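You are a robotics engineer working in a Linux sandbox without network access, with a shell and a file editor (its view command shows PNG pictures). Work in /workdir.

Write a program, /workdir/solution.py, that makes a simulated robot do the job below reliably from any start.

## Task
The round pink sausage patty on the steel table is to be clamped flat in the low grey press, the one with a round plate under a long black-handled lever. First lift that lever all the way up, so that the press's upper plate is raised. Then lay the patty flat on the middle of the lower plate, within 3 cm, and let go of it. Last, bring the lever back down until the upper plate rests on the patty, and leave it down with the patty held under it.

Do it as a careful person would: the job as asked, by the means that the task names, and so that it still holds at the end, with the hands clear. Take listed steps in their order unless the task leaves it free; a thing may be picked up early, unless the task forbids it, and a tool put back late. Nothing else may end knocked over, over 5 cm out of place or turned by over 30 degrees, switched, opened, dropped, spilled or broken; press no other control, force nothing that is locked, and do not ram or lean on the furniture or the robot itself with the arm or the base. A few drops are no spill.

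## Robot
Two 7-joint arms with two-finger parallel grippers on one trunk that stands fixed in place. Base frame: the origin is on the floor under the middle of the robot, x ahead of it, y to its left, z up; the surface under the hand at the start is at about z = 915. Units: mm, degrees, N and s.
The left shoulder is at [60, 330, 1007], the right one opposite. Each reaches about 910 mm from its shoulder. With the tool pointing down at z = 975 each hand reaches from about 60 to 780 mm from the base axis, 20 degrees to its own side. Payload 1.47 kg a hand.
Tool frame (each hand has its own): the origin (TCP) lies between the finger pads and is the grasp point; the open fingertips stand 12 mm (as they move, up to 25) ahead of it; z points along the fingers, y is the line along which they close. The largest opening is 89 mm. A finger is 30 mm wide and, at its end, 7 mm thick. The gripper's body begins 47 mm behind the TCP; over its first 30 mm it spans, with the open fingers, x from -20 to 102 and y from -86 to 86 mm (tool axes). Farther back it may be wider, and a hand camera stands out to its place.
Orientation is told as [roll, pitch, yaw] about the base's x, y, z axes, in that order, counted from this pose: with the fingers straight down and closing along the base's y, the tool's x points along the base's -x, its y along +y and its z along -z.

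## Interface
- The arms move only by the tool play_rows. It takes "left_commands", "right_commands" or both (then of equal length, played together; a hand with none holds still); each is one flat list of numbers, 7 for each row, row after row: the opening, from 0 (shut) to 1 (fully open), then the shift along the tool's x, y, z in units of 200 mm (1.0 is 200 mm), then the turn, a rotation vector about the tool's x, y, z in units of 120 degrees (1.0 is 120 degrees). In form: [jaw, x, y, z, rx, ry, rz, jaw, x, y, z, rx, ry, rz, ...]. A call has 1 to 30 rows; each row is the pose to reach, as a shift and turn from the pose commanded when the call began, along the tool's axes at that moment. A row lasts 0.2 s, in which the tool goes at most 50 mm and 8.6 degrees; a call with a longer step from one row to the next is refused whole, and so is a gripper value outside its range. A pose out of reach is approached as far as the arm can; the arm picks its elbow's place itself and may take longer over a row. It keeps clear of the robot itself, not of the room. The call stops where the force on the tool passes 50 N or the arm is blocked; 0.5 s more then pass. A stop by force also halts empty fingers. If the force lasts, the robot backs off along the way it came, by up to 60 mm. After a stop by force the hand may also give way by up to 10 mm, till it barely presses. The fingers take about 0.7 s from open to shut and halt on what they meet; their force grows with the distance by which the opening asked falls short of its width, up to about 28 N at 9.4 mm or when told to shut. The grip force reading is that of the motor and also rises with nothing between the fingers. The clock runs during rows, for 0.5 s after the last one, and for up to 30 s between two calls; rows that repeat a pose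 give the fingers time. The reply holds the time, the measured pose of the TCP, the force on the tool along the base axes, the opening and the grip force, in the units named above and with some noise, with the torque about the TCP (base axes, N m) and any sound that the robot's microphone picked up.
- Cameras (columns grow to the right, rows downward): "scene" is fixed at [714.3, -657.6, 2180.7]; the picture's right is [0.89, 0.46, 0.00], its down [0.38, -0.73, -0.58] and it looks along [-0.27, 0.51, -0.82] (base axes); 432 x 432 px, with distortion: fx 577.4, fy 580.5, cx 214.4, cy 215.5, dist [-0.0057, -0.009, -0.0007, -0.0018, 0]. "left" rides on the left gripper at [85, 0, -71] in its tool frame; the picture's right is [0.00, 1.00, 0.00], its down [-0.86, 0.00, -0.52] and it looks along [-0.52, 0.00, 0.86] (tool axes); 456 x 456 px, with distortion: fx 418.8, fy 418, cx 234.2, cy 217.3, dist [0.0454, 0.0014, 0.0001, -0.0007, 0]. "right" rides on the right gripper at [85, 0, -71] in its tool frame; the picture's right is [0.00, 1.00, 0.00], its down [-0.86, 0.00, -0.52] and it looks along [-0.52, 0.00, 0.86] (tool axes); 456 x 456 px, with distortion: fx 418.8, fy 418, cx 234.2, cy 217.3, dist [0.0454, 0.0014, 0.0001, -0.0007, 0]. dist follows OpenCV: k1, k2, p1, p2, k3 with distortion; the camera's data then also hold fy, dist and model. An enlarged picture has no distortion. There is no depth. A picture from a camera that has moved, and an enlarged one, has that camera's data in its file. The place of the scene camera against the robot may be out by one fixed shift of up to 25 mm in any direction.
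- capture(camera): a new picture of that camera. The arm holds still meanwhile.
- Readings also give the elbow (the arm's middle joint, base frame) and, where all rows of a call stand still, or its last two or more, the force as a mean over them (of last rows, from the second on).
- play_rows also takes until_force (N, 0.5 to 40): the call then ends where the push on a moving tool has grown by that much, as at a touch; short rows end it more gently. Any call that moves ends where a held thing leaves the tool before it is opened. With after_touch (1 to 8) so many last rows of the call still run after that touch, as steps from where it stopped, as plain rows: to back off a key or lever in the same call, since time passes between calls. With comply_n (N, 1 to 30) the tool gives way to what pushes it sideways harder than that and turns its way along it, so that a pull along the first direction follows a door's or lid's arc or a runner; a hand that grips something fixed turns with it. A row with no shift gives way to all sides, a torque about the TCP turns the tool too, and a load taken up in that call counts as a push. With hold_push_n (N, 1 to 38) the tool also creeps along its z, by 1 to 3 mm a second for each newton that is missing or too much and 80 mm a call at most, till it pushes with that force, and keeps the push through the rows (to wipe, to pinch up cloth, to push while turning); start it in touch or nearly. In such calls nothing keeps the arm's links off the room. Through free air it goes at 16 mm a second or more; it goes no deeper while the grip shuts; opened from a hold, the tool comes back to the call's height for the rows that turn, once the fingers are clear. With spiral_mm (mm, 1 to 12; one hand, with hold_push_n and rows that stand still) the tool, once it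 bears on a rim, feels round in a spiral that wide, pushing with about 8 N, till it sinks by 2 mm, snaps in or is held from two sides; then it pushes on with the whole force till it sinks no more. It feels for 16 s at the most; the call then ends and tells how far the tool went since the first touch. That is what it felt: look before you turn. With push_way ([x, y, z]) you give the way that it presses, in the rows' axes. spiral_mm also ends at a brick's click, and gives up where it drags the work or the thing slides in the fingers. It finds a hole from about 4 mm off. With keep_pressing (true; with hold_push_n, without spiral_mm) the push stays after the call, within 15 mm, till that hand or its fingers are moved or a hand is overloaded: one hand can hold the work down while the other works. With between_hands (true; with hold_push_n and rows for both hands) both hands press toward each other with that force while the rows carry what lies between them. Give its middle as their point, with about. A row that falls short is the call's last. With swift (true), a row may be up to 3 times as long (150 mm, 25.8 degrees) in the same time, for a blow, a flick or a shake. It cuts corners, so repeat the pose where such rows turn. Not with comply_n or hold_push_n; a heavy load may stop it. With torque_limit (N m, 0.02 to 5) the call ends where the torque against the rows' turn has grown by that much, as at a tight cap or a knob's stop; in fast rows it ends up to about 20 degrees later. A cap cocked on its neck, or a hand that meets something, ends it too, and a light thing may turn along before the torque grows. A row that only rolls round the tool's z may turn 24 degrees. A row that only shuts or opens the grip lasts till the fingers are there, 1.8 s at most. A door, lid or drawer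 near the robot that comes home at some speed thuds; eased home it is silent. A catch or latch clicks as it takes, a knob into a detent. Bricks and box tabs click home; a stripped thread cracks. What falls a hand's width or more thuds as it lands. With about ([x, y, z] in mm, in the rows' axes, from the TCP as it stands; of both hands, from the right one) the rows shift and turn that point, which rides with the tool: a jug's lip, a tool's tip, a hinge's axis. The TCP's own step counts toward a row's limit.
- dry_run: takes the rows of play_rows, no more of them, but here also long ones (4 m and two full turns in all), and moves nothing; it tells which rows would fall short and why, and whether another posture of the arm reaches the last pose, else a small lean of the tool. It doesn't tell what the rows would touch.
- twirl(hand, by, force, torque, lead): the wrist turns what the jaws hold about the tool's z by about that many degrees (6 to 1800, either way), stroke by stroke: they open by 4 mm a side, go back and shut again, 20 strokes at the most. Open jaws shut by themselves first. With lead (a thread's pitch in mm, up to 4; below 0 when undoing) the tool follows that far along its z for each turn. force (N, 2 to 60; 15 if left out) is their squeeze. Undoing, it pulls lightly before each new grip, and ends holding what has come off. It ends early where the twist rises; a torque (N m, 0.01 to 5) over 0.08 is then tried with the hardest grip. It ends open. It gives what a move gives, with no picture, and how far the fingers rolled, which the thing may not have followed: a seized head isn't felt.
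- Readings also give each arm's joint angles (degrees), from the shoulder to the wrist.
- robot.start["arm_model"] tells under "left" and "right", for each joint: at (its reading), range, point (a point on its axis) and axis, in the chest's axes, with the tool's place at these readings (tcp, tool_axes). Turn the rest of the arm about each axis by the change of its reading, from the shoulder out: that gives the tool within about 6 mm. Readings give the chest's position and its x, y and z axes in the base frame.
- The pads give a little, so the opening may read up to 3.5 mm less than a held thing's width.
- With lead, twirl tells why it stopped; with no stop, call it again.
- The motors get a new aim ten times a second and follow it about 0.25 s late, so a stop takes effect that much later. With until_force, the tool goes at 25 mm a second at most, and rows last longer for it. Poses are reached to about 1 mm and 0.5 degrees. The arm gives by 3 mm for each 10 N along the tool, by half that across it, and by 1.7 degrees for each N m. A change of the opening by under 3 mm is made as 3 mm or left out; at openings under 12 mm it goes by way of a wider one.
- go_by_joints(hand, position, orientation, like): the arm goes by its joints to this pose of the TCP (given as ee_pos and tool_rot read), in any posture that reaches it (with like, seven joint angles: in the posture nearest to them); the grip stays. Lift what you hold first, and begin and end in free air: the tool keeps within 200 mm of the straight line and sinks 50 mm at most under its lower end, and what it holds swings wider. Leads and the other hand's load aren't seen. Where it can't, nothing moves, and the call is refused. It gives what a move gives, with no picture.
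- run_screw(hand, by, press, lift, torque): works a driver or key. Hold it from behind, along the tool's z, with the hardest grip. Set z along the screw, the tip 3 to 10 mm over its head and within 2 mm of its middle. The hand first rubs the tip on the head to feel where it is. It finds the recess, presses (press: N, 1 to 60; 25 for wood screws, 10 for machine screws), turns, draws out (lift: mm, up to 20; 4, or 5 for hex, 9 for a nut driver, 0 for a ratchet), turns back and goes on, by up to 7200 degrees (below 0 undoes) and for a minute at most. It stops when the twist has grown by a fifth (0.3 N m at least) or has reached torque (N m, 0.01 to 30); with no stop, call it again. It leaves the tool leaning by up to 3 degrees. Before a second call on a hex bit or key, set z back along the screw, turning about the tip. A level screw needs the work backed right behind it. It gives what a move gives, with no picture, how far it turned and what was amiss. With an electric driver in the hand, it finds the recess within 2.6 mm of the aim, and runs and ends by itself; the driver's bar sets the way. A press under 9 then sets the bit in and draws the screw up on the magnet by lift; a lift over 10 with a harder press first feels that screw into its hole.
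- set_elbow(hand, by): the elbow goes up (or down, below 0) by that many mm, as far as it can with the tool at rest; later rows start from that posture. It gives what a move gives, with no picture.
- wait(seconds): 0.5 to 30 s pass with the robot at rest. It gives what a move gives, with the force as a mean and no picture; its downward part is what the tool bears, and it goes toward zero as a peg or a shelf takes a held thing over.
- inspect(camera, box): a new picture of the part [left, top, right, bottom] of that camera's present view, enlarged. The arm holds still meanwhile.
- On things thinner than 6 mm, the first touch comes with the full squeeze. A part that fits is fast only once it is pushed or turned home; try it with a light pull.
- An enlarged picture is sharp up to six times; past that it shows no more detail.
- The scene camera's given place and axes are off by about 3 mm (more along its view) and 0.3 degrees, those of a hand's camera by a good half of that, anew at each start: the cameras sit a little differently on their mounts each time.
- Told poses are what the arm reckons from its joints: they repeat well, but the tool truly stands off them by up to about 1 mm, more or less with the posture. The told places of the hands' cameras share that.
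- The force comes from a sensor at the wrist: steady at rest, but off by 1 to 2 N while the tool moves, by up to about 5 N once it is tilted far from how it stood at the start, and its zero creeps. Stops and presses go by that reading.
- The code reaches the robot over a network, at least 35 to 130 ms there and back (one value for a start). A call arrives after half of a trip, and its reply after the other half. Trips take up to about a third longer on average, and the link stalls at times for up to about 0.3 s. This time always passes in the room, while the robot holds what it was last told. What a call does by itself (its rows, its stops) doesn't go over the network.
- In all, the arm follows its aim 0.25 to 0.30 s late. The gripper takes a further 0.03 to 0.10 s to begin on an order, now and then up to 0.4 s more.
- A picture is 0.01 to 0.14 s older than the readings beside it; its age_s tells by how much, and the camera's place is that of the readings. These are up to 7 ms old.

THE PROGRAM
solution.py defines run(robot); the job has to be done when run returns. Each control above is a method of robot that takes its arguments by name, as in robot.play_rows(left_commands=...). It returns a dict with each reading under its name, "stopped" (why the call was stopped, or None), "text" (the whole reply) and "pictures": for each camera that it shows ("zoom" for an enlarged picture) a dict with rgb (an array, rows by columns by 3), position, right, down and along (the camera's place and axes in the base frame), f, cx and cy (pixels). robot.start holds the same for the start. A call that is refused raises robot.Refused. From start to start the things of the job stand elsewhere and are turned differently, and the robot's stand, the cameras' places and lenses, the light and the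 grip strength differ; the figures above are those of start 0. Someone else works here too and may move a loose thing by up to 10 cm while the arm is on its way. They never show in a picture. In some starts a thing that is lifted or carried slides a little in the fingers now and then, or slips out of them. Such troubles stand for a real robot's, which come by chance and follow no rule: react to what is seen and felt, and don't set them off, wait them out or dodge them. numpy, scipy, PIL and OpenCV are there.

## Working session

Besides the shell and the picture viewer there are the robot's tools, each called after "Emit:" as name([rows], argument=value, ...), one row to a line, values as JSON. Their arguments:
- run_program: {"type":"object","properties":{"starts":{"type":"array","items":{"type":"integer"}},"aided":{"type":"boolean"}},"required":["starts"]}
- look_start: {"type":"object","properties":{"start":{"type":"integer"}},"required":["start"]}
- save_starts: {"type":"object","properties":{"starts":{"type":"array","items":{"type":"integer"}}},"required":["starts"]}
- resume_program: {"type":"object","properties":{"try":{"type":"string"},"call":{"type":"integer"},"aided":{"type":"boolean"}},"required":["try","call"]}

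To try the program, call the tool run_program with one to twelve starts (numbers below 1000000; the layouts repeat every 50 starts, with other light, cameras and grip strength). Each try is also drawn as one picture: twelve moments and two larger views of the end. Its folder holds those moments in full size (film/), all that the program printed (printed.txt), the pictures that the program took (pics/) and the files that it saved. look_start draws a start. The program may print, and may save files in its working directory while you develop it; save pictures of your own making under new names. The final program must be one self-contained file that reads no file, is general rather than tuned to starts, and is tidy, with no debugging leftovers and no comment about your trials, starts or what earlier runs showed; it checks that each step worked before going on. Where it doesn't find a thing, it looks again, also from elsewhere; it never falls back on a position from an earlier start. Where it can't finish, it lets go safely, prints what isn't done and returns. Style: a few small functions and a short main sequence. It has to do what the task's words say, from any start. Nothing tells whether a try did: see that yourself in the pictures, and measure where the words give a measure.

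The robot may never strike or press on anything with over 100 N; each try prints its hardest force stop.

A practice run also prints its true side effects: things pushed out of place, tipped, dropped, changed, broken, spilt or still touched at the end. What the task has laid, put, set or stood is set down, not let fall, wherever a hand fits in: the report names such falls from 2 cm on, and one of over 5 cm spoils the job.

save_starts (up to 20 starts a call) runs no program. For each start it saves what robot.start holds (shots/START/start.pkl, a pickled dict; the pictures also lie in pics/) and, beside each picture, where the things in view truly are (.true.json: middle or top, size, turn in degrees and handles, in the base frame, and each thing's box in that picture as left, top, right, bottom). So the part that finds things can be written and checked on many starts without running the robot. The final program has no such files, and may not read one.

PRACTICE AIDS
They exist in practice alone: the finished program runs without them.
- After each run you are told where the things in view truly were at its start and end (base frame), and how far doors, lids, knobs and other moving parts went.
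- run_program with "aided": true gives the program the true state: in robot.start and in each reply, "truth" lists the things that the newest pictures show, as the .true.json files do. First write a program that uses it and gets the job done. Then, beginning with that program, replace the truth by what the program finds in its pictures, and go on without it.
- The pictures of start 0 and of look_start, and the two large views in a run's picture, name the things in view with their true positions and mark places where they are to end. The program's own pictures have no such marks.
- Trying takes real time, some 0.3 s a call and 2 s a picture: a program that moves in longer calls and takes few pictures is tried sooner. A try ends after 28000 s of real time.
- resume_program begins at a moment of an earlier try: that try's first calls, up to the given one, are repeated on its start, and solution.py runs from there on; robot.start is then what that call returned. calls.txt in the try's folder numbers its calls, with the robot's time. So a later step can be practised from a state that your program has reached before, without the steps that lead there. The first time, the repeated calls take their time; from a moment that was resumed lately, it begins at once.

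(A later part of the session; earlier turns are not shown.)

```bash
cd /workdir && ./build.sh && wc -l src/*.py solution.py && cat build.sh && cat src/a_model.py src/b_vision.py
```

```text
   304 src/a_model.py
   208 src/b_vision.py
   226 src/c_plan.py
   124 src/d_move.py
   267 src/e_job.py
  1176 solution.py
  2305 total
#!/bin/sh
cd /workdir; cat src/a_model.py src/b_vision.py src/c_plan.py src/d_move.py src/e_job.py > solution.py
[ "$1" = final ] || cat dev/log.py >> solution.py
python3 -c "import ast;ast.parse(open('solution.py').read())"
"""Raise the press's lever, lay the patty on the lower plate and clamp it there.

Lengths are in mm and angles in degrees. The press's own frame has its origin on the floor
under the hinge: u runs toward the handle, v along the hinge and z up.
"""
from collections import namedtuple

import cv2
import numpy as np
from scipy.ndimage import map_coordinates
from scipy.spatial.transform import Rotation

HANDS = ("left", "right")
OTHER = {"left": "right", "right": "left"}
TOOL_DOWN = np.diag([-1.0, 1.0, -1.0])
UP = np.array([0.0, 0.0, 1.0])
CAMERA_PLACE = np.array([85.0, 0.0, -71.0])
CAMERA_AXES = np.array([[0, 1, 0], [-0.857, 0, -0.516], [-0.516, 0, 0.857]])
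JAW_OPEN, JAW_CLEAR, JAW_CAGE, JAW_PATTY = 89.0, 56.0, 30.0, 71.5
PAD_MIDDLE = 6.0
PARKED = np.array([0.0, -55.0, 0.0, 80.0, 0.0, 135.0, 0.0])

TABLE, BASE_TOP, TABLE_FRONT = 915.0, 925.0, 320.0
WORK_MIDDLE = np.array([520.0, 0.0, TABLE])
PLATE, PLATE_RADIUS, NEAR_ENOUGH = np.array([80.0, 0.0, 930.0]), 72.0, 20.0
HINGE = np.array([0.0, 0.0, 962.0])
LEVER_REST, LEVER_UP, LEVER_ON_PATTY, LEVER_EMPTY = 5.0, 100.0, 1.0, -2.0
LEAST_FRICTION, HINGE_FRICTION, BEARING_TORQUE = 600.0, 9000.0, 2000.0
BAR_END, HANDLE_BEND, HANDLE_LENGTH, HANDLE_RADIUS = 233.0, 13.0, 130.0, 11.8
PATTY_RADIUS, PATTY_HEIGHT, TAPER, FRUIT_RADIUS = 38.5, 13.0, 0.095, 37.0
RELAYS = [(u, v, TABLE) for u, v in ((-70, 170), (60, -140), (30, 165), (-65, -150), (200, -140), (200, 150))]
LOOKOUTS = [(u, v, TABLE) for u, v in
            ((20, -200), (-130, -380), (220, -170), (180, 130), (-100, 130), (240, -450), (-230, -120))]

rng = np.random.default_rng(0)


class Trouble(Exception):
    """A step that could not be done."""


# ---------------------------------------------------------------- shapes

def turn(axis, degrees):
    """Rotation matrices about "x", "y" or "z", one for each angle."""
    angles = np.asarray(degrees, float)
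    vectors = np.radians(angles).reshape(-1, 1) * np.eye(3)["xyz".index(axis)]
    return Rotation.from_rotvec(vectors).as_matrix().reshape(angles.shape + (3, 3))


def spin(rotation):
    """The rotation vector of a rotation matrix."""
    return Rotation.from_matrix(rotation).as_rotvec(degrees=True)


def unit(vectors):
    return vectors / np.linalg.norm(vectors, axis=-1, keepdims=True)


def block(u, v, z):
    """A solid is its middle, half sizes, slope and rounding; this one spans three ranges."""
    low, high = np.transpose([u, v, z])
    return (*(low + high) / 2, *(high - low) / 2, 0, 0)


def rod(a, b, radius, half_width=0):
    """A rounded solid from a to b, which have the same v."""
    along = np.subtract(b, a)
    slope = np.arctan2(along[2], along[0])
    return (*np.add(a, b) / 2, np.linalg.norm(along) / 2, half_width, 0, slope, radius)


BASES = [block((-42, 171), (v - 75, v + 75), (TABLE, BASE_TOP)) for v in (0, -420, 341)]
TABLE_TOP = [block((-385, TABLE_FRONT), (-1500, 640), (700, TABLE))]
BENCH = [
    # the press's hinge
    block((-32, 16), (-33, 33), (925, 979)),
    # the citrus press
    block((-28, 28), (-452, -388), (925, 1152)),
    block((28, 142), (-470, -370), (1035, 1086)),
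    rod((12, -420, 1175), (-2, -420, 1245), 14, 26),
    rod((0, -420, 1132), (-45, -420, 1375), 15),
    rod((-45, -420, 1375), (-95, -420, 1490), 17),
    # the can opener
    block((-30, 10), (320, 362), (925, 1255)),
    block((-35, 122), (303, 378), (1105, 1172)),
    block((35, 66), (312, 450), (1172, 1345)),
    # the tray, the tins, the glass, and the appliances past the citrus press
    block((-356, -120), (-285, 45), (915, 940)),
    block((-275, -205), (-235, -5), (940, 958)),
    block((-308, -228), (265, 441), (915, 1030)),
    block((180, 260), (-630, -550), (915, 1002)),
    block((-385, -290), (-1500, -450), (915, 1050)),
    block((-290, 0), (-1500, -600), (915, 1400)),
    block((0, 320), (-1500, -640), (915, 1000)),
]


def on_lever(angle, along, above=0.0, v=0.0):
    """The place, in the press's frame, of a point that rides on the lever."""
    c, s = np.cos(np.radians(angle)), np.sin(np.radians(angle))
    parts = np.broadcast_arrays(along * c - above * s, v, along * s + above * c)
    return HINGE + np.stack(parts, -1)


def on_handle(angle, along):
    bend = np.radians(HANDLE_BEND)
    return on_lever(angle, BAR_END + along * np.cos(bend), along * np.sin(bend))


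def lever_solids(angle):
    return [rod(HINGE, on_handle(angle, 0), 13, 3),
            rod(on_handle(angle, 0), on_handle(angle, HANDLE_LENGTH - 6), HANDLE_RADIUS),
            rod(on_lever(angle, 47, -14), on_lever(angle, 113, -14), 8, 33)]


def distance(points, solids):
    """How far each point is from the nearest solid, up to 120 mm."""
    u, v, z = points.reshape(-1, 3).T.astype(np.float32, order="C")
    low, high = np.array([[w.min(), w.max()] for w in (u, v, z)]).T
    nearest = np.full(len(u), 120, np.float32)
    for solid in np.array(solids, np.float32):
        middle, half, slope, rounding = solid[:3], solid[3:6], solid[6], solid[7]
        span = (np.linalg.norm(half) if slope else half) + rounding + 120
        if (middle - span > high).any() or (middle + span < low).any():
            continue
        du, dv, dz = u - middle[0], v - middle[1], z - middle[2]
        if slope:
            du, dz = du * np.cos(slope) + dz * np.sin(slope), dz * np.cos(slope) - du * np.sin(slope)
        out = [np.maximum(np.abs(d) - h, 0) for d, h in zip((du, dv, dz), half)]
        nearest = np.minimum(nearest, np.sqrt(out[0] ** 2 + out[1] ** 2 + out[2] ** 2) - rounding)
    return nearest.reshape(points.shape[:-1])


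def rest_height(places):
    """How high a patty's middle lies there: on the table, a base or the lower plate, or across an edge."""
    off_base = distance(places * [1, 1, 0] + TABLE * UP, BASES)
    off_plate = np.linalg.norm((places - PLATE)[..., :2], axis=-1) - PLATE_RADIUS
    return np.maximum(np.interp(off_base, [15, PATTY_RADIUS], [BASE_TOP, TABLE]),
                      np.interp(off_plate, [15, PATTY_RADIUS], [PLATE[2], TABLE]))


class Press:
    """Where the press stands, and what is known to lie around it."""

    def __init__(self, x, y, yaw):
        self.stand = np.array([x, y, yaw])
        self.origin, self.axes = np.array([x, y, 0.0]), turn("z", yaw)
        self.angle, self.friction = LEVER_REST, HINGE_FRICTION
        self.fruit, self.patty, self.vain_pinches, self.doubt = [], None, [], 0

    def to_base(self, points):
        return self.origin + np.asarray(points) @ self.axes.T

    def to_own(self, points):
        return (np.asarray(points) - self.origin) @ self.axes

    def solids(self, angle=None):
        fruit = [rod(p, p, FRUIT_RADIUS + 2) for p in map(self.to_own, self.fruit)]
        patty = [] if self.patty is None else [(*self.to_own(self.patty), *[PATTY_RADIUS] * 2, PATTY_HEIGHT, 0, 0)]
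        return BENCH + fruit + patty + lever_solids(self.angle if angle is None else angle)


# ---------------------------------------------------------------- the robot's body

# link, place from the shoulder with all joints at zero (y counts outward), radius
ARM_BALLS = np.array([
    (0, 0, 0, -200, 58), (0, 0, 0, -110, 58), (1, 0, 0, -20, 62), (2, 0, -78, 10, 52),
    (2, 0, -72, 100, 52), (2, 0, 0, 130, 52), (2, 0, 0, 190, 52), (3, 25, 0, 245, 56),
    (3, 52, 0, 293, 58), (4, 45, 62, 300, 52), (4, 0, 55, 375, 52), (4, -25, 0, 410, 50),
    (5, -25, 0, 475, 48), (5, -25, 15, 535, 52), (5, -25, 35, 590, 52), (5, -25, 30, 635, 56),
    (6, -35, -10, 635, 50), (6, -70, 0, 635, 48), (6, -101, 0, 612, 42), (6, -101, 0, 665, 42)], float)
BALL_KILOS, HAND_KILOS = {5: 1.9, 8: 1.6, 11: 1.7, 14: 1.3, 19: 1.3}, 1.1
GRAVITY = -9.81 * UP
JOINT_TORQUES = 1000 * np.array([48.5, 48.5, 29, 29, 29, 19, 19])
FINGER_BALLS = 14


def fingertip(opening):
    """How far the fingertips stand ahead of the TCP."""
    return np.sqrt(55 ** 2 - (opening / 2 - 9) ** 2) - 30


def hand_balls(opening):
    """Balls that cover the gripper, fingers first: place, radius and the gap each should keep."""
    half, tip = opening / 2, fingertip(opening)
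    fingers = [(x, half + 3.5, max(tip, fingertip(JAW_PATTY)) - 4.5, 4.5, 7) for x in (-11, 0, 11)]
    fingers += [(x, half + 7, tip - back, 8.5, 7) for x in (-7.5, 7.5) for back in (17, 31)]
    body = [(0, half + out, tip - back, 13, 15) for out, back in ((14, 47), (26, 62), (36, 76))]
    body += [(0, 28, -68, 26, 18), (0, 22, -100, 33, 18), (0, 12, -135, 39, 18)]
    middle = [(0, 0, -68, 24, 18), (0, 0, -170, 48, 20), (-42, 0, -93, 22, 15),
              (-42, 0, -110, 22, 15), (93, 0, -82, 21, 18), (65, 0, -105, 12, 18)]
    mirror = np.array([1, -1, 1, 1, 1])
    return np.vstack([fingers, fingers * mirror, body, body * mirror, middle])


def carried(points, place, axes):
    """Points of the tool's frame in the base frame, for many poses at once."""
    return place[..., None, :] + points @ np.swapaxes(axes, -1, -2)


class Arm:
    """Kinematics of one arm, for many postures at once."""

    def __init__(self, start, hand):
        model = start["arm_model"][hand]
        chest, origin = np.array(start["chest axes"]), np.array(start["chest position"])
        self.at, self.limits = np.array(model["at"]), np.array(model["range"]).T
        self.points = np.array(model["point"]) @ chest + origin
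        self.axes = unit(np.array(model["axis"]) @ chest)
        self.tcp = np.array(model["tcp"]) @ chest + origin
        self.tool = Rotation.from_matrix((np.array(model["tool_axes"]) @ chest).T).as_matrix()
        self.shoulder = self.points[0]
        self.link = ARM_BALLS[:, 0].astype(int)
        upright = self.shoulder + ARM_BALLS[:, 1:4] * [1, np.sign(self.shoulder[1]), 1]
        turns, shifts = (part[0, self.link] for part in self.links(np.zeros((1, 7))))
        self.ball_places = np.einsum("bji,bj->bi", turns, upright - shifts)

    def links(self, q):
        """Each link's turn and shift from where it was at the start."""
        turns, shifts = [np.tile(np.eye(3), (len(q), 1, 1))], [np.zeros((len(q), 3))]
        for point, axis, angle in zip(self.points, self.axes, np.radians(q - self.at).T):
            cross, angle = np.cross(np.eye(3), axis), angle[:, None, None]
            joint = np.eye(3) + np.sin(angle) * cross + (1 - np.cos(angle)) * (cross @ cross)
            turns.append(turns[-1] @ joint)
            shifts.append(shifts[-1] + (turns[-2] - turns[-1]) @ point)
        return np.stack(turns, 1), np.stack(shifts, 1)

    def pose(self, q):
        """The tool's place and axes, and the places of the balls that cover the arm."""
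        turns, shifts = self.links(q)
        balls = np.einsum("nbij,bj->nbi", turns[:, self.link], self.ball_places) + shifts[:, self.link]
        return turns[:, 7] @ self.tcp + shifts[:, 7], turns[:, 7] @ self.tool, balls

    def joints(self, q):
        """The tool's place and axes, and each joint's place and axis."""
        turns, shifts = self.links(q)
        points = np.einsum("njab,jb->nja", turns[:, :7], self.points) + shifts[:, :7]
        spins = np.einsum("njab,jb->nja", turns[:, :7], self.axes)
        return turns[:, 7] @ self.tcp + shifts[:, 7], turns[:, 7] @ self.tool, points, spins

    def strength(self, q, force):
        """How many times a force on the tool the joints could bear, on top of the arm's own weight."""
        tcp, tool, points, spins = self.joints(q)

        def torques(at, push, link=7):
            return (np.cross(at[:, None] - points, push[..., None, :]) * spins).sum(2) * (np.arange(7) < link)

        balls = self.pose(q)[2]
        weight = torques(tcp - 110 * tool[..., 2], HAND_KILOS * GRAVITY)
        weight += sum(torques(balls[:, i], kilos * GRAVITY, self.link[i]) for i, kilos in BALL_KILOS.items())
        load = torques(tcp, force)
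        return ((JOINT_TORQUES - weight * np.sign(load)) / np.maximum(np.abs(load), 1)).min(1)

    def solve(self, q, place, axes, rounds):
        """Postures that reach the poses with the least joint motion from q, and how far they miss."""
        for _ in range(rounds):
            tcp, tool, points, spins = self.joints(q)
            effect = np.concatenate([np.cross(spins, tcp[:, None] - points) / 300, spins], 2)
            error = np.c_[(place - tcp) / 300, np.cross(tool, axes, axis=1).sum(2) / 2]
            weight = np.swapaxes(effect, 1, 2) @ effect + 1e-3 * np.eye(6)
            step = np.degrees(effect @ np.linalg.solve(weight, error[..., None]))[..., 0]
            q = np.clip(q + step / np.maximum(1, np.abs(step).max(1, keepdims=True) / 30), *self.limits)
        return q, np.linalg.norm(place - tcp, axis=1) + 100 * np.linalg.norm(tool - axes, axis=(1, 2))

    def spare_reach(self, place, axes):
        """How much farther the wrist could be stretched at these poses."""
        offset = place - 247 * axes[..., 2] - self.shoulder
        along = (offset * axes[..., 2]).sum(-1)
        across = np.sqrt(np.maximum((offset ** 2).sum(-1) - along ** 2, 0))
        return 646 - np.hypot(along, across - 76)


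class Space:
    """What one arm has to keep clear of. Room is 1 where all gaps are as wide as wanted, 0 at a touch."""

    def __init__(self, press, arm, other, other_q, opening, least_gap=0.0):
        self.press, self.arm, self.hand = press, arm, hand_balls(opening)
        self.gaps = np.maximum(self.hand[:, 4], least_gap)
        self.graze = np.outer(self.gaps < 10, 6 * UP)
        place, axes, balls = other.pose(other_q[None])
        hand = carried(np.array([[0, 0, -40], [0, 0, -130], [80, 0, -85]]), place, axes)
        places = press.to_own(np.r_[balls[0], hand[0]])
        self.robot = [rod(p, p, r) for p, r in zip(places, np.r_[ARM_BALLS[:, 4], 90, 65, 35])]
        self.robot += [rod(*press.to_own([[0, 0, 700], [0, 0, 1600]]), 32),
                       rod(*press.to_own([[0, 0, 1660], [0, 0, 1900]]), 130)]

    def hand_room(self, place, axes, angle=None):
        balls = self.press.to_own(carried(self.hand[:, :3], place, axes))
        above = balls[..., 2:] - self.hand[:, 3:4] > BASE_TOP + 1
        gaps = np.minimum.reduce([distance(balls + self.graze, TABLE_TOP), distance(balls + self.graze * above, BASES),
                                  distance(balls, self.press.solids(angle) + self.robot)])
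        return ((gaps - self.hand[:, 3]) / self.gaps).min(1)

    def arm_room(self, q, angle=None):
        place, axes, balls = self.arm.pose(q)
        moving, radius = balls[:, 3:], ARM_BALLS[3:, 4]
        gaps = distance(self.press.to_own(moving), self.press.solids(angle) + self.robot + BASES + TABLE_TOP)
        x, y, z = np.moveaxis(moving, -1, 0)
        gaps = np.minimum.reduce([gaps, x + 330, 780 - np.abs(y), z - 760]) - radius
        body = self.hand[FINGER_BALLS - 1:]
        apart = np.linalg.norm(carried(body[:, :3], place, axes)[:, :, None] - balls[:, None, :14], axis=3)
        own = (apart - body[:, 3, None] - ARM_BALLS[:14, 4]).min((1, 2))
        return np.minimum(gaps.min(1), own) / 40


# ---------------------------------------------------------------- seeing

def project(picture, points):
    """Row and column at which a picture shows points of the base frame."""
    frame = np.array([picture["right"], picture["down"], picture["along"]])
    x, y, depth = np.moveaxis((points - picture["position"]) @ frame.T, -1, 0)
    x, y = x / np.maximum(depth, 1), y / np.maximum(depth, 1)
    k1, k2, p1, p2 = picture.get("dist", np.zeros(4))[:4]
    square = np.minimum(x * x + y * y, 1)
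    gain = 1 + (k1 + k2 * square) * square + 2 * (p1 * y + p2 * x)
    return np.array([picture["cy"] + picture.get("fy", picture["f"]) * (y * gain + p1 * square),
                     picture["cx"] + picture["f"] * (x * gain + p2 * square)])


def sample(image, pixels):
    return map_coordinates(image, pixels, order=1)


def blur(image, picture, place, size):
    """The image smoothed over a length that is measured at the given place."""
    pixels = size * picture["f"] / np.linalg.norm(place - picture["position"])
    return cv2.GaussianBlur(image, (0, 0), max(pixels, 0.7))


def brightness(picture):
    return np.log(picture["rgb"].max(2).astype(np.float32) + 20)


def pinkness(picture):
    red, green, blue = np.moveaxis(picture["rgb"].astype(np.float32), 2, 0)
    usual = np.interp(red, [40, 140, 230, 255], [22, 60, 60, 36])
    pink = (red - green - 0.8 * (green - blue)) / usual
    not_brown = (blue + 14 - 0.42 * red) / 6
    return ((pink - 0.2) / 0.6).clip(0, 1) * not_brown.clip(0, 1)


def orangeness(picture):
    red, green, blue = np.moveaxis(picture["rgb"].astype(np.float32), 2, 0)
    return ((red - blue) / (red + 40) / 0.3 - 1).clip(0, 1) * (green > blue)


def grid(*ranges):
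    return np.stack(np.meshgrid(*ranges, indexing="ij"), -1).reshape(-1, len(ranges))


def ring(radius, count):
    return turn("z", np.arange(count) * 360 / count) @ [radius, 0, 0]


def posed(stands, points):
    """Points of the press's frame in the base frame, for rows of the press's x, y and yaw."""
    return carried(points, stands * [1, 1, 0], turn("z", stands[:, 2]))


def edge_match(picture, image, places, ways):
    """How well the image's edges run along the given ways at these places."""
    pixels = project(picture, places)
    along = project(picture, places + unit(ways)) - pixels
    along /= np.maximum(np.hypot(*along), 1e-6)
    slope = [sample(part, pixels) for part in np.gradient(image)]
    across = np.abs(slope[0] * along[1] - slope[1] * along[0])
    lengthwise = np.abs(slope[0] * along[0] + slope[1] * along[1])
    return (np.sqrt(across) - np.sqrt(lengthwise)).mean(-1)


def rod_match(picture, image, axis):
    """How well the image shows both sides of a part of the lever, given as points on its axis."""
    way = axis[..., -1:, :] - axis[..., :1, :]
    across = HANDLE_RADIUS * unit(np.cross(way, axis - picture["position"]))
    return edge_match(picture, image, np.concatenate([axis + across, axis - across], -2), way)


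def lever_axes(angle):
    return on_lever(angle, np.linspace(50, 220, 8)), on_handle(angle, np.linspace(10, 120, 8))


def press_match(picture, image, stands):
    """How well the image shows the closed press at each stand; every part of it has to show."""
    corners = np.array([[-41, -74.5, 0], [169, -74.5, 0], [169, 74.5, 0], [-41, 74.5, 0]]) + BASE_TOP * UP
    sides = np.roll(corners, 1, 0) - corners
    outline = (corners + np.linspace(0.07, 0.93, 8)[:, None, None] * sides).reshape(-1, 3)
    rim, turned = ring(PLATE_RADIUS, 24), stands * [0, 0, 1]
    parts = [edge_match(picture, image, posed(stands, outline), posed(turned, np.tile(sides, (8, 1)))),
             edge_match(picture, image, posed(stands, PLATE + rim), posed(turned, np.cross(UP, rim)))]
    parts += [rod_match(picture, image, posed(stands, axis)) for axis in lever_axes(LEVER_REST)]
    return np.sqrt(np.maximum(parts, 0)).mean(0) ** 2


def press_guesses(picture):
    """Stands at which a dark handle would lie at the end of a brighter bar."""
    handle = on_handle(LEVER_REST, np.array([65, 15, 115]))
    bar = on_lever(LEVER_REST, np.array([218, 170, 120, 60]), 8)
    image = blur(brightness(picture), picture, WORK_MIDDLE, 3)
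    spots = grid(np.arange(50, 1150, 6), np.arange(-600, 600, 6), [handle[0, 2]])
    level = sample(image, project(picture, spots))
    spots = spots[(level > 0) & (level < np.percentile(level[level > 0], 45))]
    found = []
    for yaw in np.arange(0, 360, 1.5):
        shifts = (np.r_[handle, bar] - handle[0]) @ turn("z", yaw).T
        level = sample(image, project(picture, spots[:, None] + shifts))
        contrast = np.minimum(np.median(level[:, 3:], 1) - level[:, :3].max(1), level[:, 3] - level[:, 1])
        hinges = spots[(contrast > 0.65) & (level.min(1) > 0), :2] - turn("z", yaw)[:2, 0] * handle[0, 0]
        hinges = hinges[(hinges[:, 0] > 250) & (np.hypot(*hinges.T) < 950)]
        found.append(np.c_[hinges, np.full(len(hinges), yaw)])
    return np.concatenate(found)


def fit_press(picture, stands):
    """The press that matches best at or near the given stands, or None if it doesn't show."""
    if not len(stands):
        return None
    for size in (4, 4, 2.5, 2.5, 1.5, 1, 1):
        image = blur(brightness(picture), picture, WORK_MIDDLE, size)
        batches = np.array_split(stands, len(stands) // 2000 + 1)
        match = np.concatenate([press_match(picture, image, batch) for batch in batches])
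        best = stands[np.argsort(-match)[:12]]
        steps = rng.normal(0, 0.6 * size, (480, 3)) * [1, 1, 0.3]
        steps[:, :2] -= 120 * np.radians(steps[:, 2:]) * turn("z", best[0, 2])[:2, 1]
        stands = np.r_[best, np.tile(best, (40, 1)) + steps]
    return Press(*best[0]) if match.max() > 0.13 else None


def lever_angle(picture, press):
    """The angle at which a picture shows the lever, or None."""
    angles = np.arange(-4, 108, 0.5)
    image = blur(brightness(picture), picture, WORK_MIDDLE, 2.5)
    bar, handle = (press.to_base(axis) for axis in lever_axes(angles[:, None]))
    light, dark = (np.median(sample(image, project(picture, axis)), 1) for axis in (bar, handle))
    match = (rod_match(picture, image, bar) + rod_match(picture, image, handle)) * (light > dark) * (dark > 0)
    return angles[match.argmax()] if match.max() > 0.2 else None


def disc_steps(picture, image, centres, radius, height, width, axes=np.eye(3)[None]):
    """How far the image steps down along the outline of a tapered disc that stands at each centre.

    On the near side the step may lie past the disc's mirror image in the steel."""
    out, up = carried(ring(1, 36), np.zeros(3), axes), axes[:, None, :, 2]
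    sight = picture["position"] - centres[:, None]
    facing = (((sight * out).sum(2) - radius) * height / (sight * up).sum(2) / (TAPER * radius))[..., None]
    foot, to_top = centres[:, None] + radius * out, height * up - TAPER * radius * out
    rim = foot + to_top * (facing < -1)
    mirrored = rim + to_top * [1, 1, -1] * (facing > 1)
    deep, inner, outer, past = (sample(image, project(picture, places + d * out))
                                for places, d in ((rim, -14), (rim, -width), (rim, width), (mirrored, width)))
    return (np.minimum(inner, deep + 0.15) - (outer + past) / 2).clip(0.05, 0.7)


def find_disc(picture, image, centres, radius, height):
    """The best place for a disc, at or near the given centres, and the share of its outline that shows."""
    fill = sample(blur(image, picture, centres.mean(0), 15), project(picture, centres))
    centres = centres[fill >= min(0.1, fill.max())]
    for width in (5, 3, 2, 2):
        smooth = blur(image, picture, centres.mean(0), width / 2)
        best = centres[disc_steps(picture, smooth, centres, radius, height, width).sum(1).argmax()]
        centres = best + grid(*[np.linspace(-1, 1, 13) * width] * 2, [0])
    return best, (disc_steps(picture, smooth, best[None], radius, height, 4) > 0.3).mean()


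def on_bench(press, near=WORK_MIDDLE, within=1000):
    """Places on the table, and on the press's base and lower plate, at which a thing may lie."""
    own = grid(np.arange(-370, TABLE_FRONT, 4), np.arange(-640, 640, 4), [TABLE])
    own[:, 2] = rest_height(own)
    places = press.to_base(own)
    return places[(places[:, 0] < 950) & (np.linalg.norm(places - near, axis=1) < within)]


def apart_from(places, spots, gap):
    for spot in spots:
        places = places[np.linalg.norm(places - spot, axis=1) > gap]
    return places


def find_leaning(picture, image, near):
    """The place under the middle of a patty that leans on something, and the share of its outline that shows."""
    best = np.r_[near[:2], 0, 0]
    for width in (9, 9, 7, 5, 4, 3, 3):
        tries = best + rng.normal(0, 1.5 * width, (800, 4)) * rng.random((800, 1))
        axes = turn("x", tries[:, 2].clip(-50, 50)) @ turn("y", tries[:, 3].clip(-50, 50))
        centres = np.c_[tries[:, :2], TABLE + PATTY_RADIUS * np.hypot(*axes[:, :2, 2].T)]
        smooth = blur(image, picture, near, width / 2)
        steps = disc_steps(picture, smooth, centres, PATTY_RADIUS, PATTY_HEIGHT, width, axes)
        pick = steps.sum(1).argmax()
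        best = tries[pick]
    return np.r_[best[:2], near[2]], (steps[pick] > 0.3).mean()


def find_patty(picture, places, least=0.5):
    """The middle of the patty's underside, if the picture shows it at or near one of the places."""
    image = pinkness(picture)
    place, shown = find_disc(picture, image, places, PATTY_RADIUS, PATTY_HEIGHT)
    if 0.3 < shown < 0.8:
        under, whole = find_leaning(picture, image, place)
        if whole > 0.9:
            return under
    return place if shown >= least else None


def note_fruit(picture, press):
    """Enter the orange halves among the press's surroundings, as far as the picture shows them."""
    places, image = on_bench(press), orangeness(picture)
    for _ in range(3):
        place, shown = find_disc(picture, image, places, FRUIT_RADIUS, FRUIT_RADIUS / 3)
        places = apart_from(places, [place], 1.8 * FRUIT_RADIUS)
        sight = place + np.arange(5, 700, 10)[:, None] * unit(picture["position"] - place)
        if shown > 0.5 and distance(press.to_own(sight), BENCH + BASES).min() > 4:
            press.fruit = [old for old in press.fruit if np.linalg.norm(old - place) > FRUIT_RADIUS] + [place]
```

```bash
cd /workdir && cat src/c_plan.py src/d_move.py
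```

```text
# ---------------------------------------------------------------- planning

# A task turns rows of choices (numbers from 0 to 1) into ways: tool poses, the force on the tool at
# each of them, the room that only the task can judge, a cost, and the lever's angle at each pose.
Task = namedtuple("Task", "ways size opening least_gap", defaults=[0.0])
Ways = namedtuple("Ways", "places axes forces room cost angles")
Plan = namedtuple("Plan", "score room hand opening choice q places axes")
Move = namedtuple("Move", "task goal plan")
HOPELESS, LEAST_ROOM = -0.6, 0.15
# ever harder searches, each with the room that makes the next one needless
EFFORTS = ((1, 0.9), (4, 0.7), (6, 0.55), (6, 0.4), (6, 0.0))


def between(low, high, share):
    return low + (high - low) * share


def screen(space, ways):
    """The ways, with the room that the gripper and the arm's length leave on each."""
    reach = space.arm.spare_reach(ways.places, ways.axes).min(1)
    room = np.minimum(ways.room, reach / np.where(reach > 0, 20, 60)).clip(max=1)
    for k, angle in enumerate(ways.angles):
        live = np.flatnonzero(room > HOPELESS)
        if len(live):
            room[live] = np.minimum(room[live], space.hand_room(ways.places[live, k], ways.axes[live, k], angle))
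    return ways._replace(room=room)


def rate(space, ways, q, rounds):
    """Follow each way from the posture nearest to q: the least room on it, and its first posture."""
    arm, room = space.arm, ways.room.copy()
    first = arm.solve(q, ways.places[:, 0], ways.axes[:, 0], rounds)[0]
    q = first.copy()
    for k, angle in enumerate(ways.angles):
        live = np.flatnonzero(room > HOPELESS)
        if not len(live):
            break
        solved, miss = arm.solve(q[live], ways.places[live, k], ways.axes[live, k], 5)
        jump = np.abs(solved - q[live]).max(1)
        spare = np.minimum(solved - arm.limits[0], arm.limits[1] - solved).min(1)
        strength = np.interp(arm.strength(solved, ways.forces[live, k]), [0.35, 1, 1.4], [0, 0.92, 1])
        room[live] = np.minimum.reduce([room[live], space.arm_room(solved, angle), (spare - 10) / 14,
                                        (4 - miss) / 2, (60 - jump) / 20, strength])
        q[live] = solved
    return room, first


def merit(room, cost):
    return np.minimum(room, room / (1 + cost))


def search(hand, space, task, q_now, effort):
    """The best way found for one hand: random choices first, then choices near the best ones."""
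    choices, seeds, found = rng.random((4000 * effort, task.size)), None, []
    for spread in np.geomspace(0.14, 0.015, 4 * effort):
        ways = screen(space, task.ways(choices))
        order = np.argsort(rng.random(len(choices)) * 0.3 - merit(ways.room, ways.cost))
        picks = np.repeat(order[:100 * effort], 5) if seeds is None else order[:250]
        q = rng.uniform([-80, -50, -70, 40, -120, 0, -150], [80, 50, 70, 140, 120, 140, 150], (len(picks), 7))
        if seeds is not None:
            q = seeds[picks] + rng.normal(0, 5 + 120 * spread, q.shape)
        tried = Ways(*(part[picks] for part in ways[:-1]), ways.angles)
        room, q = rate(space, tried, q, 18 if seeds is None else 8)
        score = merit(room, tried.cost + np.abs(q - q_now).sum(1) / 4000)
        found += [Plan(score[i], room[i], hand, task.opening, choices[picks[i]], q[i], tried.places[i], tried.axes[i])
                  for i in np.argsort(-score)[:8]]
        found = sorted(found, key=lambda plan: -plan.score)[:8]
        if found[0].room <= HOPELESS:
            break
        choices = np.repeat([plan.choice for plan in found], 50, 0)
        choices = (choices + rng.normal(0, spread, choices.shape) * rng.exponential(1, choices.shape)).clip(0, 1)
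        seeds = np.repeat([plan.q for plan in found], 50, 0)
    return found[0]


def joint_route(space, q_from, q_to, straight):
    """Corner postures of a short and free path between two postures, or None."""
    def rooms(q):
        place, axes, _ = space.arm.pose(q)
        return np.minimum(space.hand_room(place, axes), space.arm_room(q)), place

    shares = np.linspace(0, 3, 46)
    blend = np.maximum(0, 1 - np.abs(shares[:, None] - np.arange(4)))
    ends = rooms(np.array([q_from, q_to]))[0]
    wanted = np.minimum(1.3, np.minimum(ends[0] + 1.5 * shares, ends[1] + 1.5 * (3 - shares)) - 0.15)
    best = np.linspace(q_from, q_to, 4)[None]
    if not straight:
        best[0, 1:3] += rng.normal(0, 15, (2, 7))
    for spread in (0, 15, 35, 20, 50, 25, 15, 35, 10, 15, 6, 10, 4):
        routes = np.tile(best, (12 if spread else 1, 1, 1))
        routes[len(best):, 1:3] += rng.normal(0, spread, (len(routes) - len(best), 2, 7))
        routes[:, 1:3] = routes[:, 1:3].clip(space.arm.limits[0] + 12, space.arm.limits[1] - 12)
        room, place = rooms((blend @ routes).reshape(-1, 7))
        room, place = room.reshape(len(routes), -1), place.reshape(len(routes), -1, 3)
        short = np.maximum(wanted - room, 0)
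        length = np.linalg.norm(np.diff(place, axis=1), axis=2).sum(1) + np.abs(np.diff(routes, axis=1)).sum((1, 2))
        order = np.argsort((short + 4 * short ** 2).sum(1) + length / 1000)
        best = routes[order[:8]]
        if not spread and not short.any():
            break
    return best[0] if (room[order[0]] >= np.minimum(wanted, 0.5) - 0.1).all() else None


def split_route(corners):
    """Postures along a route, near enough to each other for the arm to keep to it."""
    return np.concatenate([np.linspace(a, b, int(np.abs(b - a).max() / 35) + 2)[1:]
                           for a, b in zip(corners, corners[1:])])


def view_task(press, target):
    """Ways to point a hand's camera at a place from above."""
    def ways(choices):
        heading, lean, roll, far = choices.T
        camera = turn("z", 360 * heading) @ turn("y", 40 * lean) @ turn("z", 360 * roll) @ TOOL_DOWN
        axes = camera @ Rotation.from_matrix(CAMERA_AXES).as_matrix()
        places = target - between(360, 460, far)[:, None] * camera[:, :, 2] - axes @ CAMERA_PLACE
        cost = 0.3 * lean + 0.1 * far
        return Ways(places[:, None], axes[:, None], 0 * places[:, None], np.ones_like(cost), cost, [press.angle])
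    return Task(ways, 4, JAW_OPEN, 45 + press.doubt)


def cage_poses(press, choices, angles):
    """Tool poses with one finger on each face of the handle, at these angles of the lever."""
    side, flip, along, slant_a, slant_b, roll_a, roll_b = choices.T[..., None]
    shares = angles / LEVER_UP
    slant = between(-60, 60, between(slant_a, slant_b, shares))
    roll = between(-32, 32, between(roll_a, roll_b, shares))
    crosswise = turn("x", 90 + 180 * (side > 0.5)) @ turn("z", 180 * (flip > 0.5))
    axes = press.axes @ turn("y", -angles - HANDLE_BEND) @ turn("x", roll) @ turn("z", slant) @ crosswise
    places = press.to_base(on_handle(angles, between(28, HANDLE_LENGTH - 30, along)))
    return places - PAD_MIDDLE * axes[..., 2], axes


def lever_task(press, goal):
    """Ways to come up to the handle, swing it to the goal angle and leave it."""
    angles = between(press.angle, goal, np.r_[0, 0, np.linspace(0, 1, 11), 1, 1])
    back = np.r_[90, 45, np.zeros(11), 45, 90]

    def ways(choices):
        places, axes = cage_poses(press, choices, angles)
        rolls = (2 * choices[:, 5:7] - 1) ** 2
        slants = (2 * choices[:, 3:5] - 1) ** 2
        cost = 0.5 * (1 - choices[:, 2]) + 0.2 * rolls.sum(1) + 0.08 * slants.sum(1)
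        onward = np.cross(places - press.to_base(HINGE), press.axes[:, 1]) * np.sign(goal - press.angle)
        forces = -HINGE_FRICTION * onward / (onward ** 2).sum(2, keepdims=True) * (back == 0)[:, None]
        return Ways(places - back[:, None] * axes[..., 2], axes, forces, np.ones_like(cost), cost, angles)
    return Task(ways, 7, JAW_CLEAR)


# the stages of moving the patty: how far along its track it is, and how far the hand stands off
HOVER, NEAR, GRASP, LIFTED, OVER, LAID = 0, 1, 2, 3, 11, 12
SHARES = np.r_[0, 0, 0, np.linspace(0, 1, 9), 1, 1, 1]
STAND_OFF = np.r_[85, 35, np.zeros(11), 40, 85]


def on_patty(track, tilt, yaws, opening):
    """Tool poses that come up to a track of the patty, follow it with the fingertips just over it, and leave."""
    lean = np.radians(np.maximum(np.abs(tilt), 0.01))
    toward, tilted = np.where(tilt < 0, -1.0, 1.0), turn("y", tilt) @ TOOL_DOWN
    overlap = (np.minimum(9 / np.tan(lean), 30 * np.cos(lean)) - 9 * np.tan(lean)) / 2
    corner = np.stack([-15 * toward, 0 * tilt, np.full_like(tilt, fingertip(opening))], -1)
    offset = np.outer(toward * overlap, [1, 0, 0]) + 2 * UP - np.einsum("nij,nj->ni", tilted, corner)
    heading = turn("z", yaws)
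    axes = heading @ tilted[:, None]
    return track + np.einsum("ntij,nj->nti", heading, offset) - STAND_OFF[:, None] * axes[..., 2], axes


def judge_track(press, track):
    """The room for the patty on each track, and a cost for passing over things that it could slip onto."""
    own = press.to_own(track[:, LIFTED + 1:OVER])
    rim = own[:, :, None] + ring(PATTY_RADIUS - 6, 12) + 6 * UP
    gap = np.minimum(distance(rim, press.solids()).min(2) - 6, TABLE_FRONT - 15 - own[..., 0])
    overhang = 1 - distance(own * [1, 1, 0] + BASE_TOP * UP, press.solids()) / (PATTY_RADIUS + 5)
    return gap.min(1) / 8, 4 * overhang.clip(0).mean(1)


def judge_pinch(press, patty, closing):
    """Less room along a line on which the fingers have come up empty, and a cost for closing along a slope."""
    sides = press.to_own([patty - 25 * closing, patty + 25 * closing])
    lean = max(0, 1 - distance(press.to_own(patty), press.solids()) / PATTY_RADIUS)
    left, right = rest_height(sides) - lean * distance(sides, press.solids())
    repeats = sum(1 + (np.abs(closing @ line) > 0.97) for place, line in press.vain_pinches
                  if np.linalg.norm(place - patty) < 12)
    return 0.65 ** repeats, np.abs(left - right) / 5


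def carry_task(press, patty, goal):
    """Ways to pinch the patty by its rim, carry it flat and low to the goal or just beside it, and leave it."""
    def ways(choices):
        tilt, yaw, swing, high, bow_x, bow_y, aside, side = choices.T
        tilt, swing = between(-52, 52, tilt), between(-130, 130, swing)
        bow = np.c_[between(-170, 170, bow_x), between(-170, 170, bow_y), 0 * high]
        aside = np.maximum(2 * aside - 1, 0)
        end = goal + 14 * aside[:, None] * turn("z", 360 * side)[:, :, 0]
        track = between(patty, end[:, None], SHARES[:, None]) + bow[:, None] * (4 * SHARES * (1 - SHARES))[:, None]
        track[:, LIFTED:OVER + 1, 2] = TABLE + between(27, 45, high)[:, None]
        places, axes = on_patty(track, tilt, between(-200, 200, yaw)[:, None] + np.outer(swing, SHARES), JAW_PATTY)
        room, cost = judge_track(press, track)
        pinch_room, pinch_cost = judge_pinch(press, patty, axes[:, GRASP, :, 1])
        cost += pinch_cost + 0.12 * high + 0.3 * aside
        cost += 0.4 * (tilt / 50) ** 2 + 0.1 * (swing / 130) ** 2 + np.linalg.norm(bow, axis=1) / 1500
        return Ways(places, axes, 0 * places, np.minimum(room, pinch_room), cost, [press.angle] * len(SHARES))
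    return Task(ways, 8, JAW_OPEN)


def slide_task(press, patty, goal):
    """Ways to set the fingertips on the patty and draw it along the table to the goal."""
    def ways(choices):
        tilt, yaws = between(-52, 52, choices[:, 0]), between(-200, 200, choices[:, 1:]) + 0 * SHARES
        track = between(patty, goal, SHARES[:, None]) + (PATTY_HEIGHT - 5) * UP
        places, axes = on_patty(track, tilt, yaws, JAW_CAGE)
        return Ways(places, axes, 0 * places, np.ones_like(tilt), 0.3 * (tilt / 50) ** 2, [press.angle] * len(SHARES))
    return Task(ways, 2, JAW_CAGE)


def slide_spots(press, patty):
    """Spots on the table to which the patty can slide freely, the most open ones first."""
    spots = np.r_[patty[:2], TABLE] + np.r_[ring(70, 12), ring(130, 12)]
    own = press.to_own(np.linspace(patty, spots, 9)) * [1, 1, 0] + BASE_TOP * UP
    gaps = np.minimum([distance(own, press.solids()), distance(own, BASES)], PATTY_RADIUS + 8)
    free = (gaps > gaps[:, :1] - 2).all((0, 1)) & (gaps[:, -1] > PATTY_RADIUS).all(0)
    free &= own[-1, :, 0] < TABLE_FRONT - 70
    cost = np.linalg.norm(spots - WORK_MIDDLE, axis=1) / 6 - distance(own[-1] + 80 * UP, press.solids())
    return spots[free][np.argsort(cost[free])]


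# ---------------------------------------------------------------- moving

class Body:
    """The robot, with its latest readings and the opening that each hand was last told."""

    def __init__(self, robot):
        self.robot, self.readings = robot, robot.start
        self.arms = {hand: Arm(robot.start, hand) for hand in HANDS}
        self.jaw = {hand: JAW_OPEN for hand in HANDS}
        self.scene_shift = np.zeros(3)

    def read(self, hand, name):
        return np.array(self.readings[f"{hand}_{name}"], float)

    def pose(self, hand):
        turned = Rotation.from_euler("xyz", self.read(hand, "tool_rot"), degrees=True)
        return self.read(hand, "ee_pos"), turned.as_matrix() @ TOOL_DOWN

    def picture(self, camera):
        picture = dict(self.robot.capture(camera=camera)["pictures"][camera])
        picture["position"] = np.array(picture["position"]) + self.scene_shift * (camera == "scene")
        return picture

    def space(self, press, hand, opening, least_gap=0.0, other_q=PARKED):
        return Space(press, self.arms[hand], self.arms[OTHER[hand]], other_q, opening, least_gap)

    def play(self, hand, poses, **options):
        """Play one row for each pose after the first, at which the hand is taken to be; True unless stopped."""
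        place, axes = poses[0]
        rows = [np.r_[self.jaw[hand] / JAW_OPEN, (p - place) @ axes / 200, spin(axes.T @ a) / 120] for p, a in poses]
        self.readings = self.robot.play_rows(**{f"{hand}_commands": np.ravel(rows[1:]).tolist()}, **options)
        return not self.readings["stopped"]

    def follow(self, hand, places, axes, pace, told=None, **options):
        """Move through the poses, by at most pace mm a row; True unless stopped.

        An arm under load gives way, so its rows have to count from the pose that it was last told."""
        poses = [told or self.pose(hand)]
        for place, turned in zip(np.reshape(places, (-1, 3)), np.reshape(axes, (-1, 3, 3))):
            start, start_axes = poses[-1]
            twist = spin(start_axes.T @ turned)
            count = int(max(np.linalg.norm(place - start) / pace, np.linalg.norm(twist) / min(pace / 3, 6))) + 1
            poses += [(between(start, place, share),
                       start_axes @ Rotation.from_rotvec(twist * share, degrees=True).as_matrix())
                      for share in np.arange(1, count + 1) / count]
        return all(self.play(hand, poses[k:k + 31], **options) for k in range(0, len(poses) - 1, 30))

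    def grip(self, hand, opening):
        """Move the fingers and tell the opening at which they halt."""
        if opening != self.jaw[hand]:
            self.jaw[hand] = opening
            self.play(hand, [self.pose(hand)] * 4)
        return self.read(hand, "opening")

    def holds(self, hand):
        return self.read(hand, "opening") > self.jaw[hand] + 0.7

    def way_back(self, press, hand):
        """The farthest pose, up to a finger's length behind the hand, to which its arm has room."""
        place, axes = self.pose(hand)
        places = place - np.outer(np.arange(0, 90, 5), axes[:, 2])
        q = self.arms[hand].solve(np.tile(self.read(hand, "joint angles"), (len(places), 1)), places, axes[None], 8)[0]
        room = np.minimum.accumulate(self.space(press, hand, self.jaw[hand]).arm_room(q))
        return places[room > min(room[0] - 0.05, LEAST_ROOM)][-1], axes

    def let_go(self, press, hand, opening):
        """Open the fingers and draw them back along their own length, dodging what they catch on."""
        self.grip(hand, opening)
        end, axes = self.way_back(press, hand)
        for _ in range(6):
            if self.follow(hand, end, axes, 15, until_force=10):
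                return
            aside = 5 * axes[:, 1] * np.sign(self.read(hand, "force") @ axes[:, 1])
            self.follow(hand, self.pose(hand)[0] + aside, axes, 5, until_force=10)
            end += aside
        raise Trouble(f"the {hand} hand could not be drawn back")

    def go(self, hand, q):
        """One short move by the joints; True unless it is refused or stopped."""
        place, axes, _ = self.arms[hand].pose(q[None])
        orientation = Rotation.from_matrix(axes[0] @ TOOL_DOWN).as_euler("xyz", degrees=True)
        try:
            self.readings = self.robot.go_by_joints(hand=hand, position=place[0].tolist(),
                                                    orientation=orientation.tolist(), like=q.tolist())
        except self.robot.Refused:
            return False
        return not self.readings["stopped"]

    def travel(self, press, hand, goal):
        """Take the empty hand to a posture, by a route that keeps clear of everything known."""
        for attempt in range(5):
            q = self.read(hand, "joint angles")
            if np.abs(q - goal).max() < 1:
                return
            other_q = self.read(OTHER[hand], "joint angles")
            space = self.space(press, hand, self.jaw[hand], 35 + press.doubt, other_q)
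            corners = joint_route(space, q, goal, straight=attempt == 0)
            if corners is not None and all(self.go(hand, stop) for stop in split_route(corners)):
                return
        raise Trouble(f"the {hand} arm found no free way")

    def park(self, press, hands=HANDS):
        for hand in hands:
            if np.abs(self.read(hand, "joint angles") - PARKED).max() > 10:
                self.travel(press, hand, PARKED)

    def plan(self, press, task, efforts=EFFORTS):
        """The better of the two hands' plans for a task, or None."""
        plans = []
        for effort, enough in efforts:
            plans += [search(hand, self.space(press, hand, task.opening, task.least_gap), task,
                             self.read(hand, "joint angles"), effort) for hand in HANDS]
            best = max(plans, key=lambda plan: plan.score)
            if best.room > enough:
                break
        return best if best.room > LEAST_ROOM else None

    def take_up(self, press, plan):
        """Go to the first pose of a plan, with the other arm out of the way."""
        self.park(press, [OTHER[plan.hand]])
        self.grip(plan.hand, plan.opening)
        self.travel(press, plan.hand, plan.q)
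```

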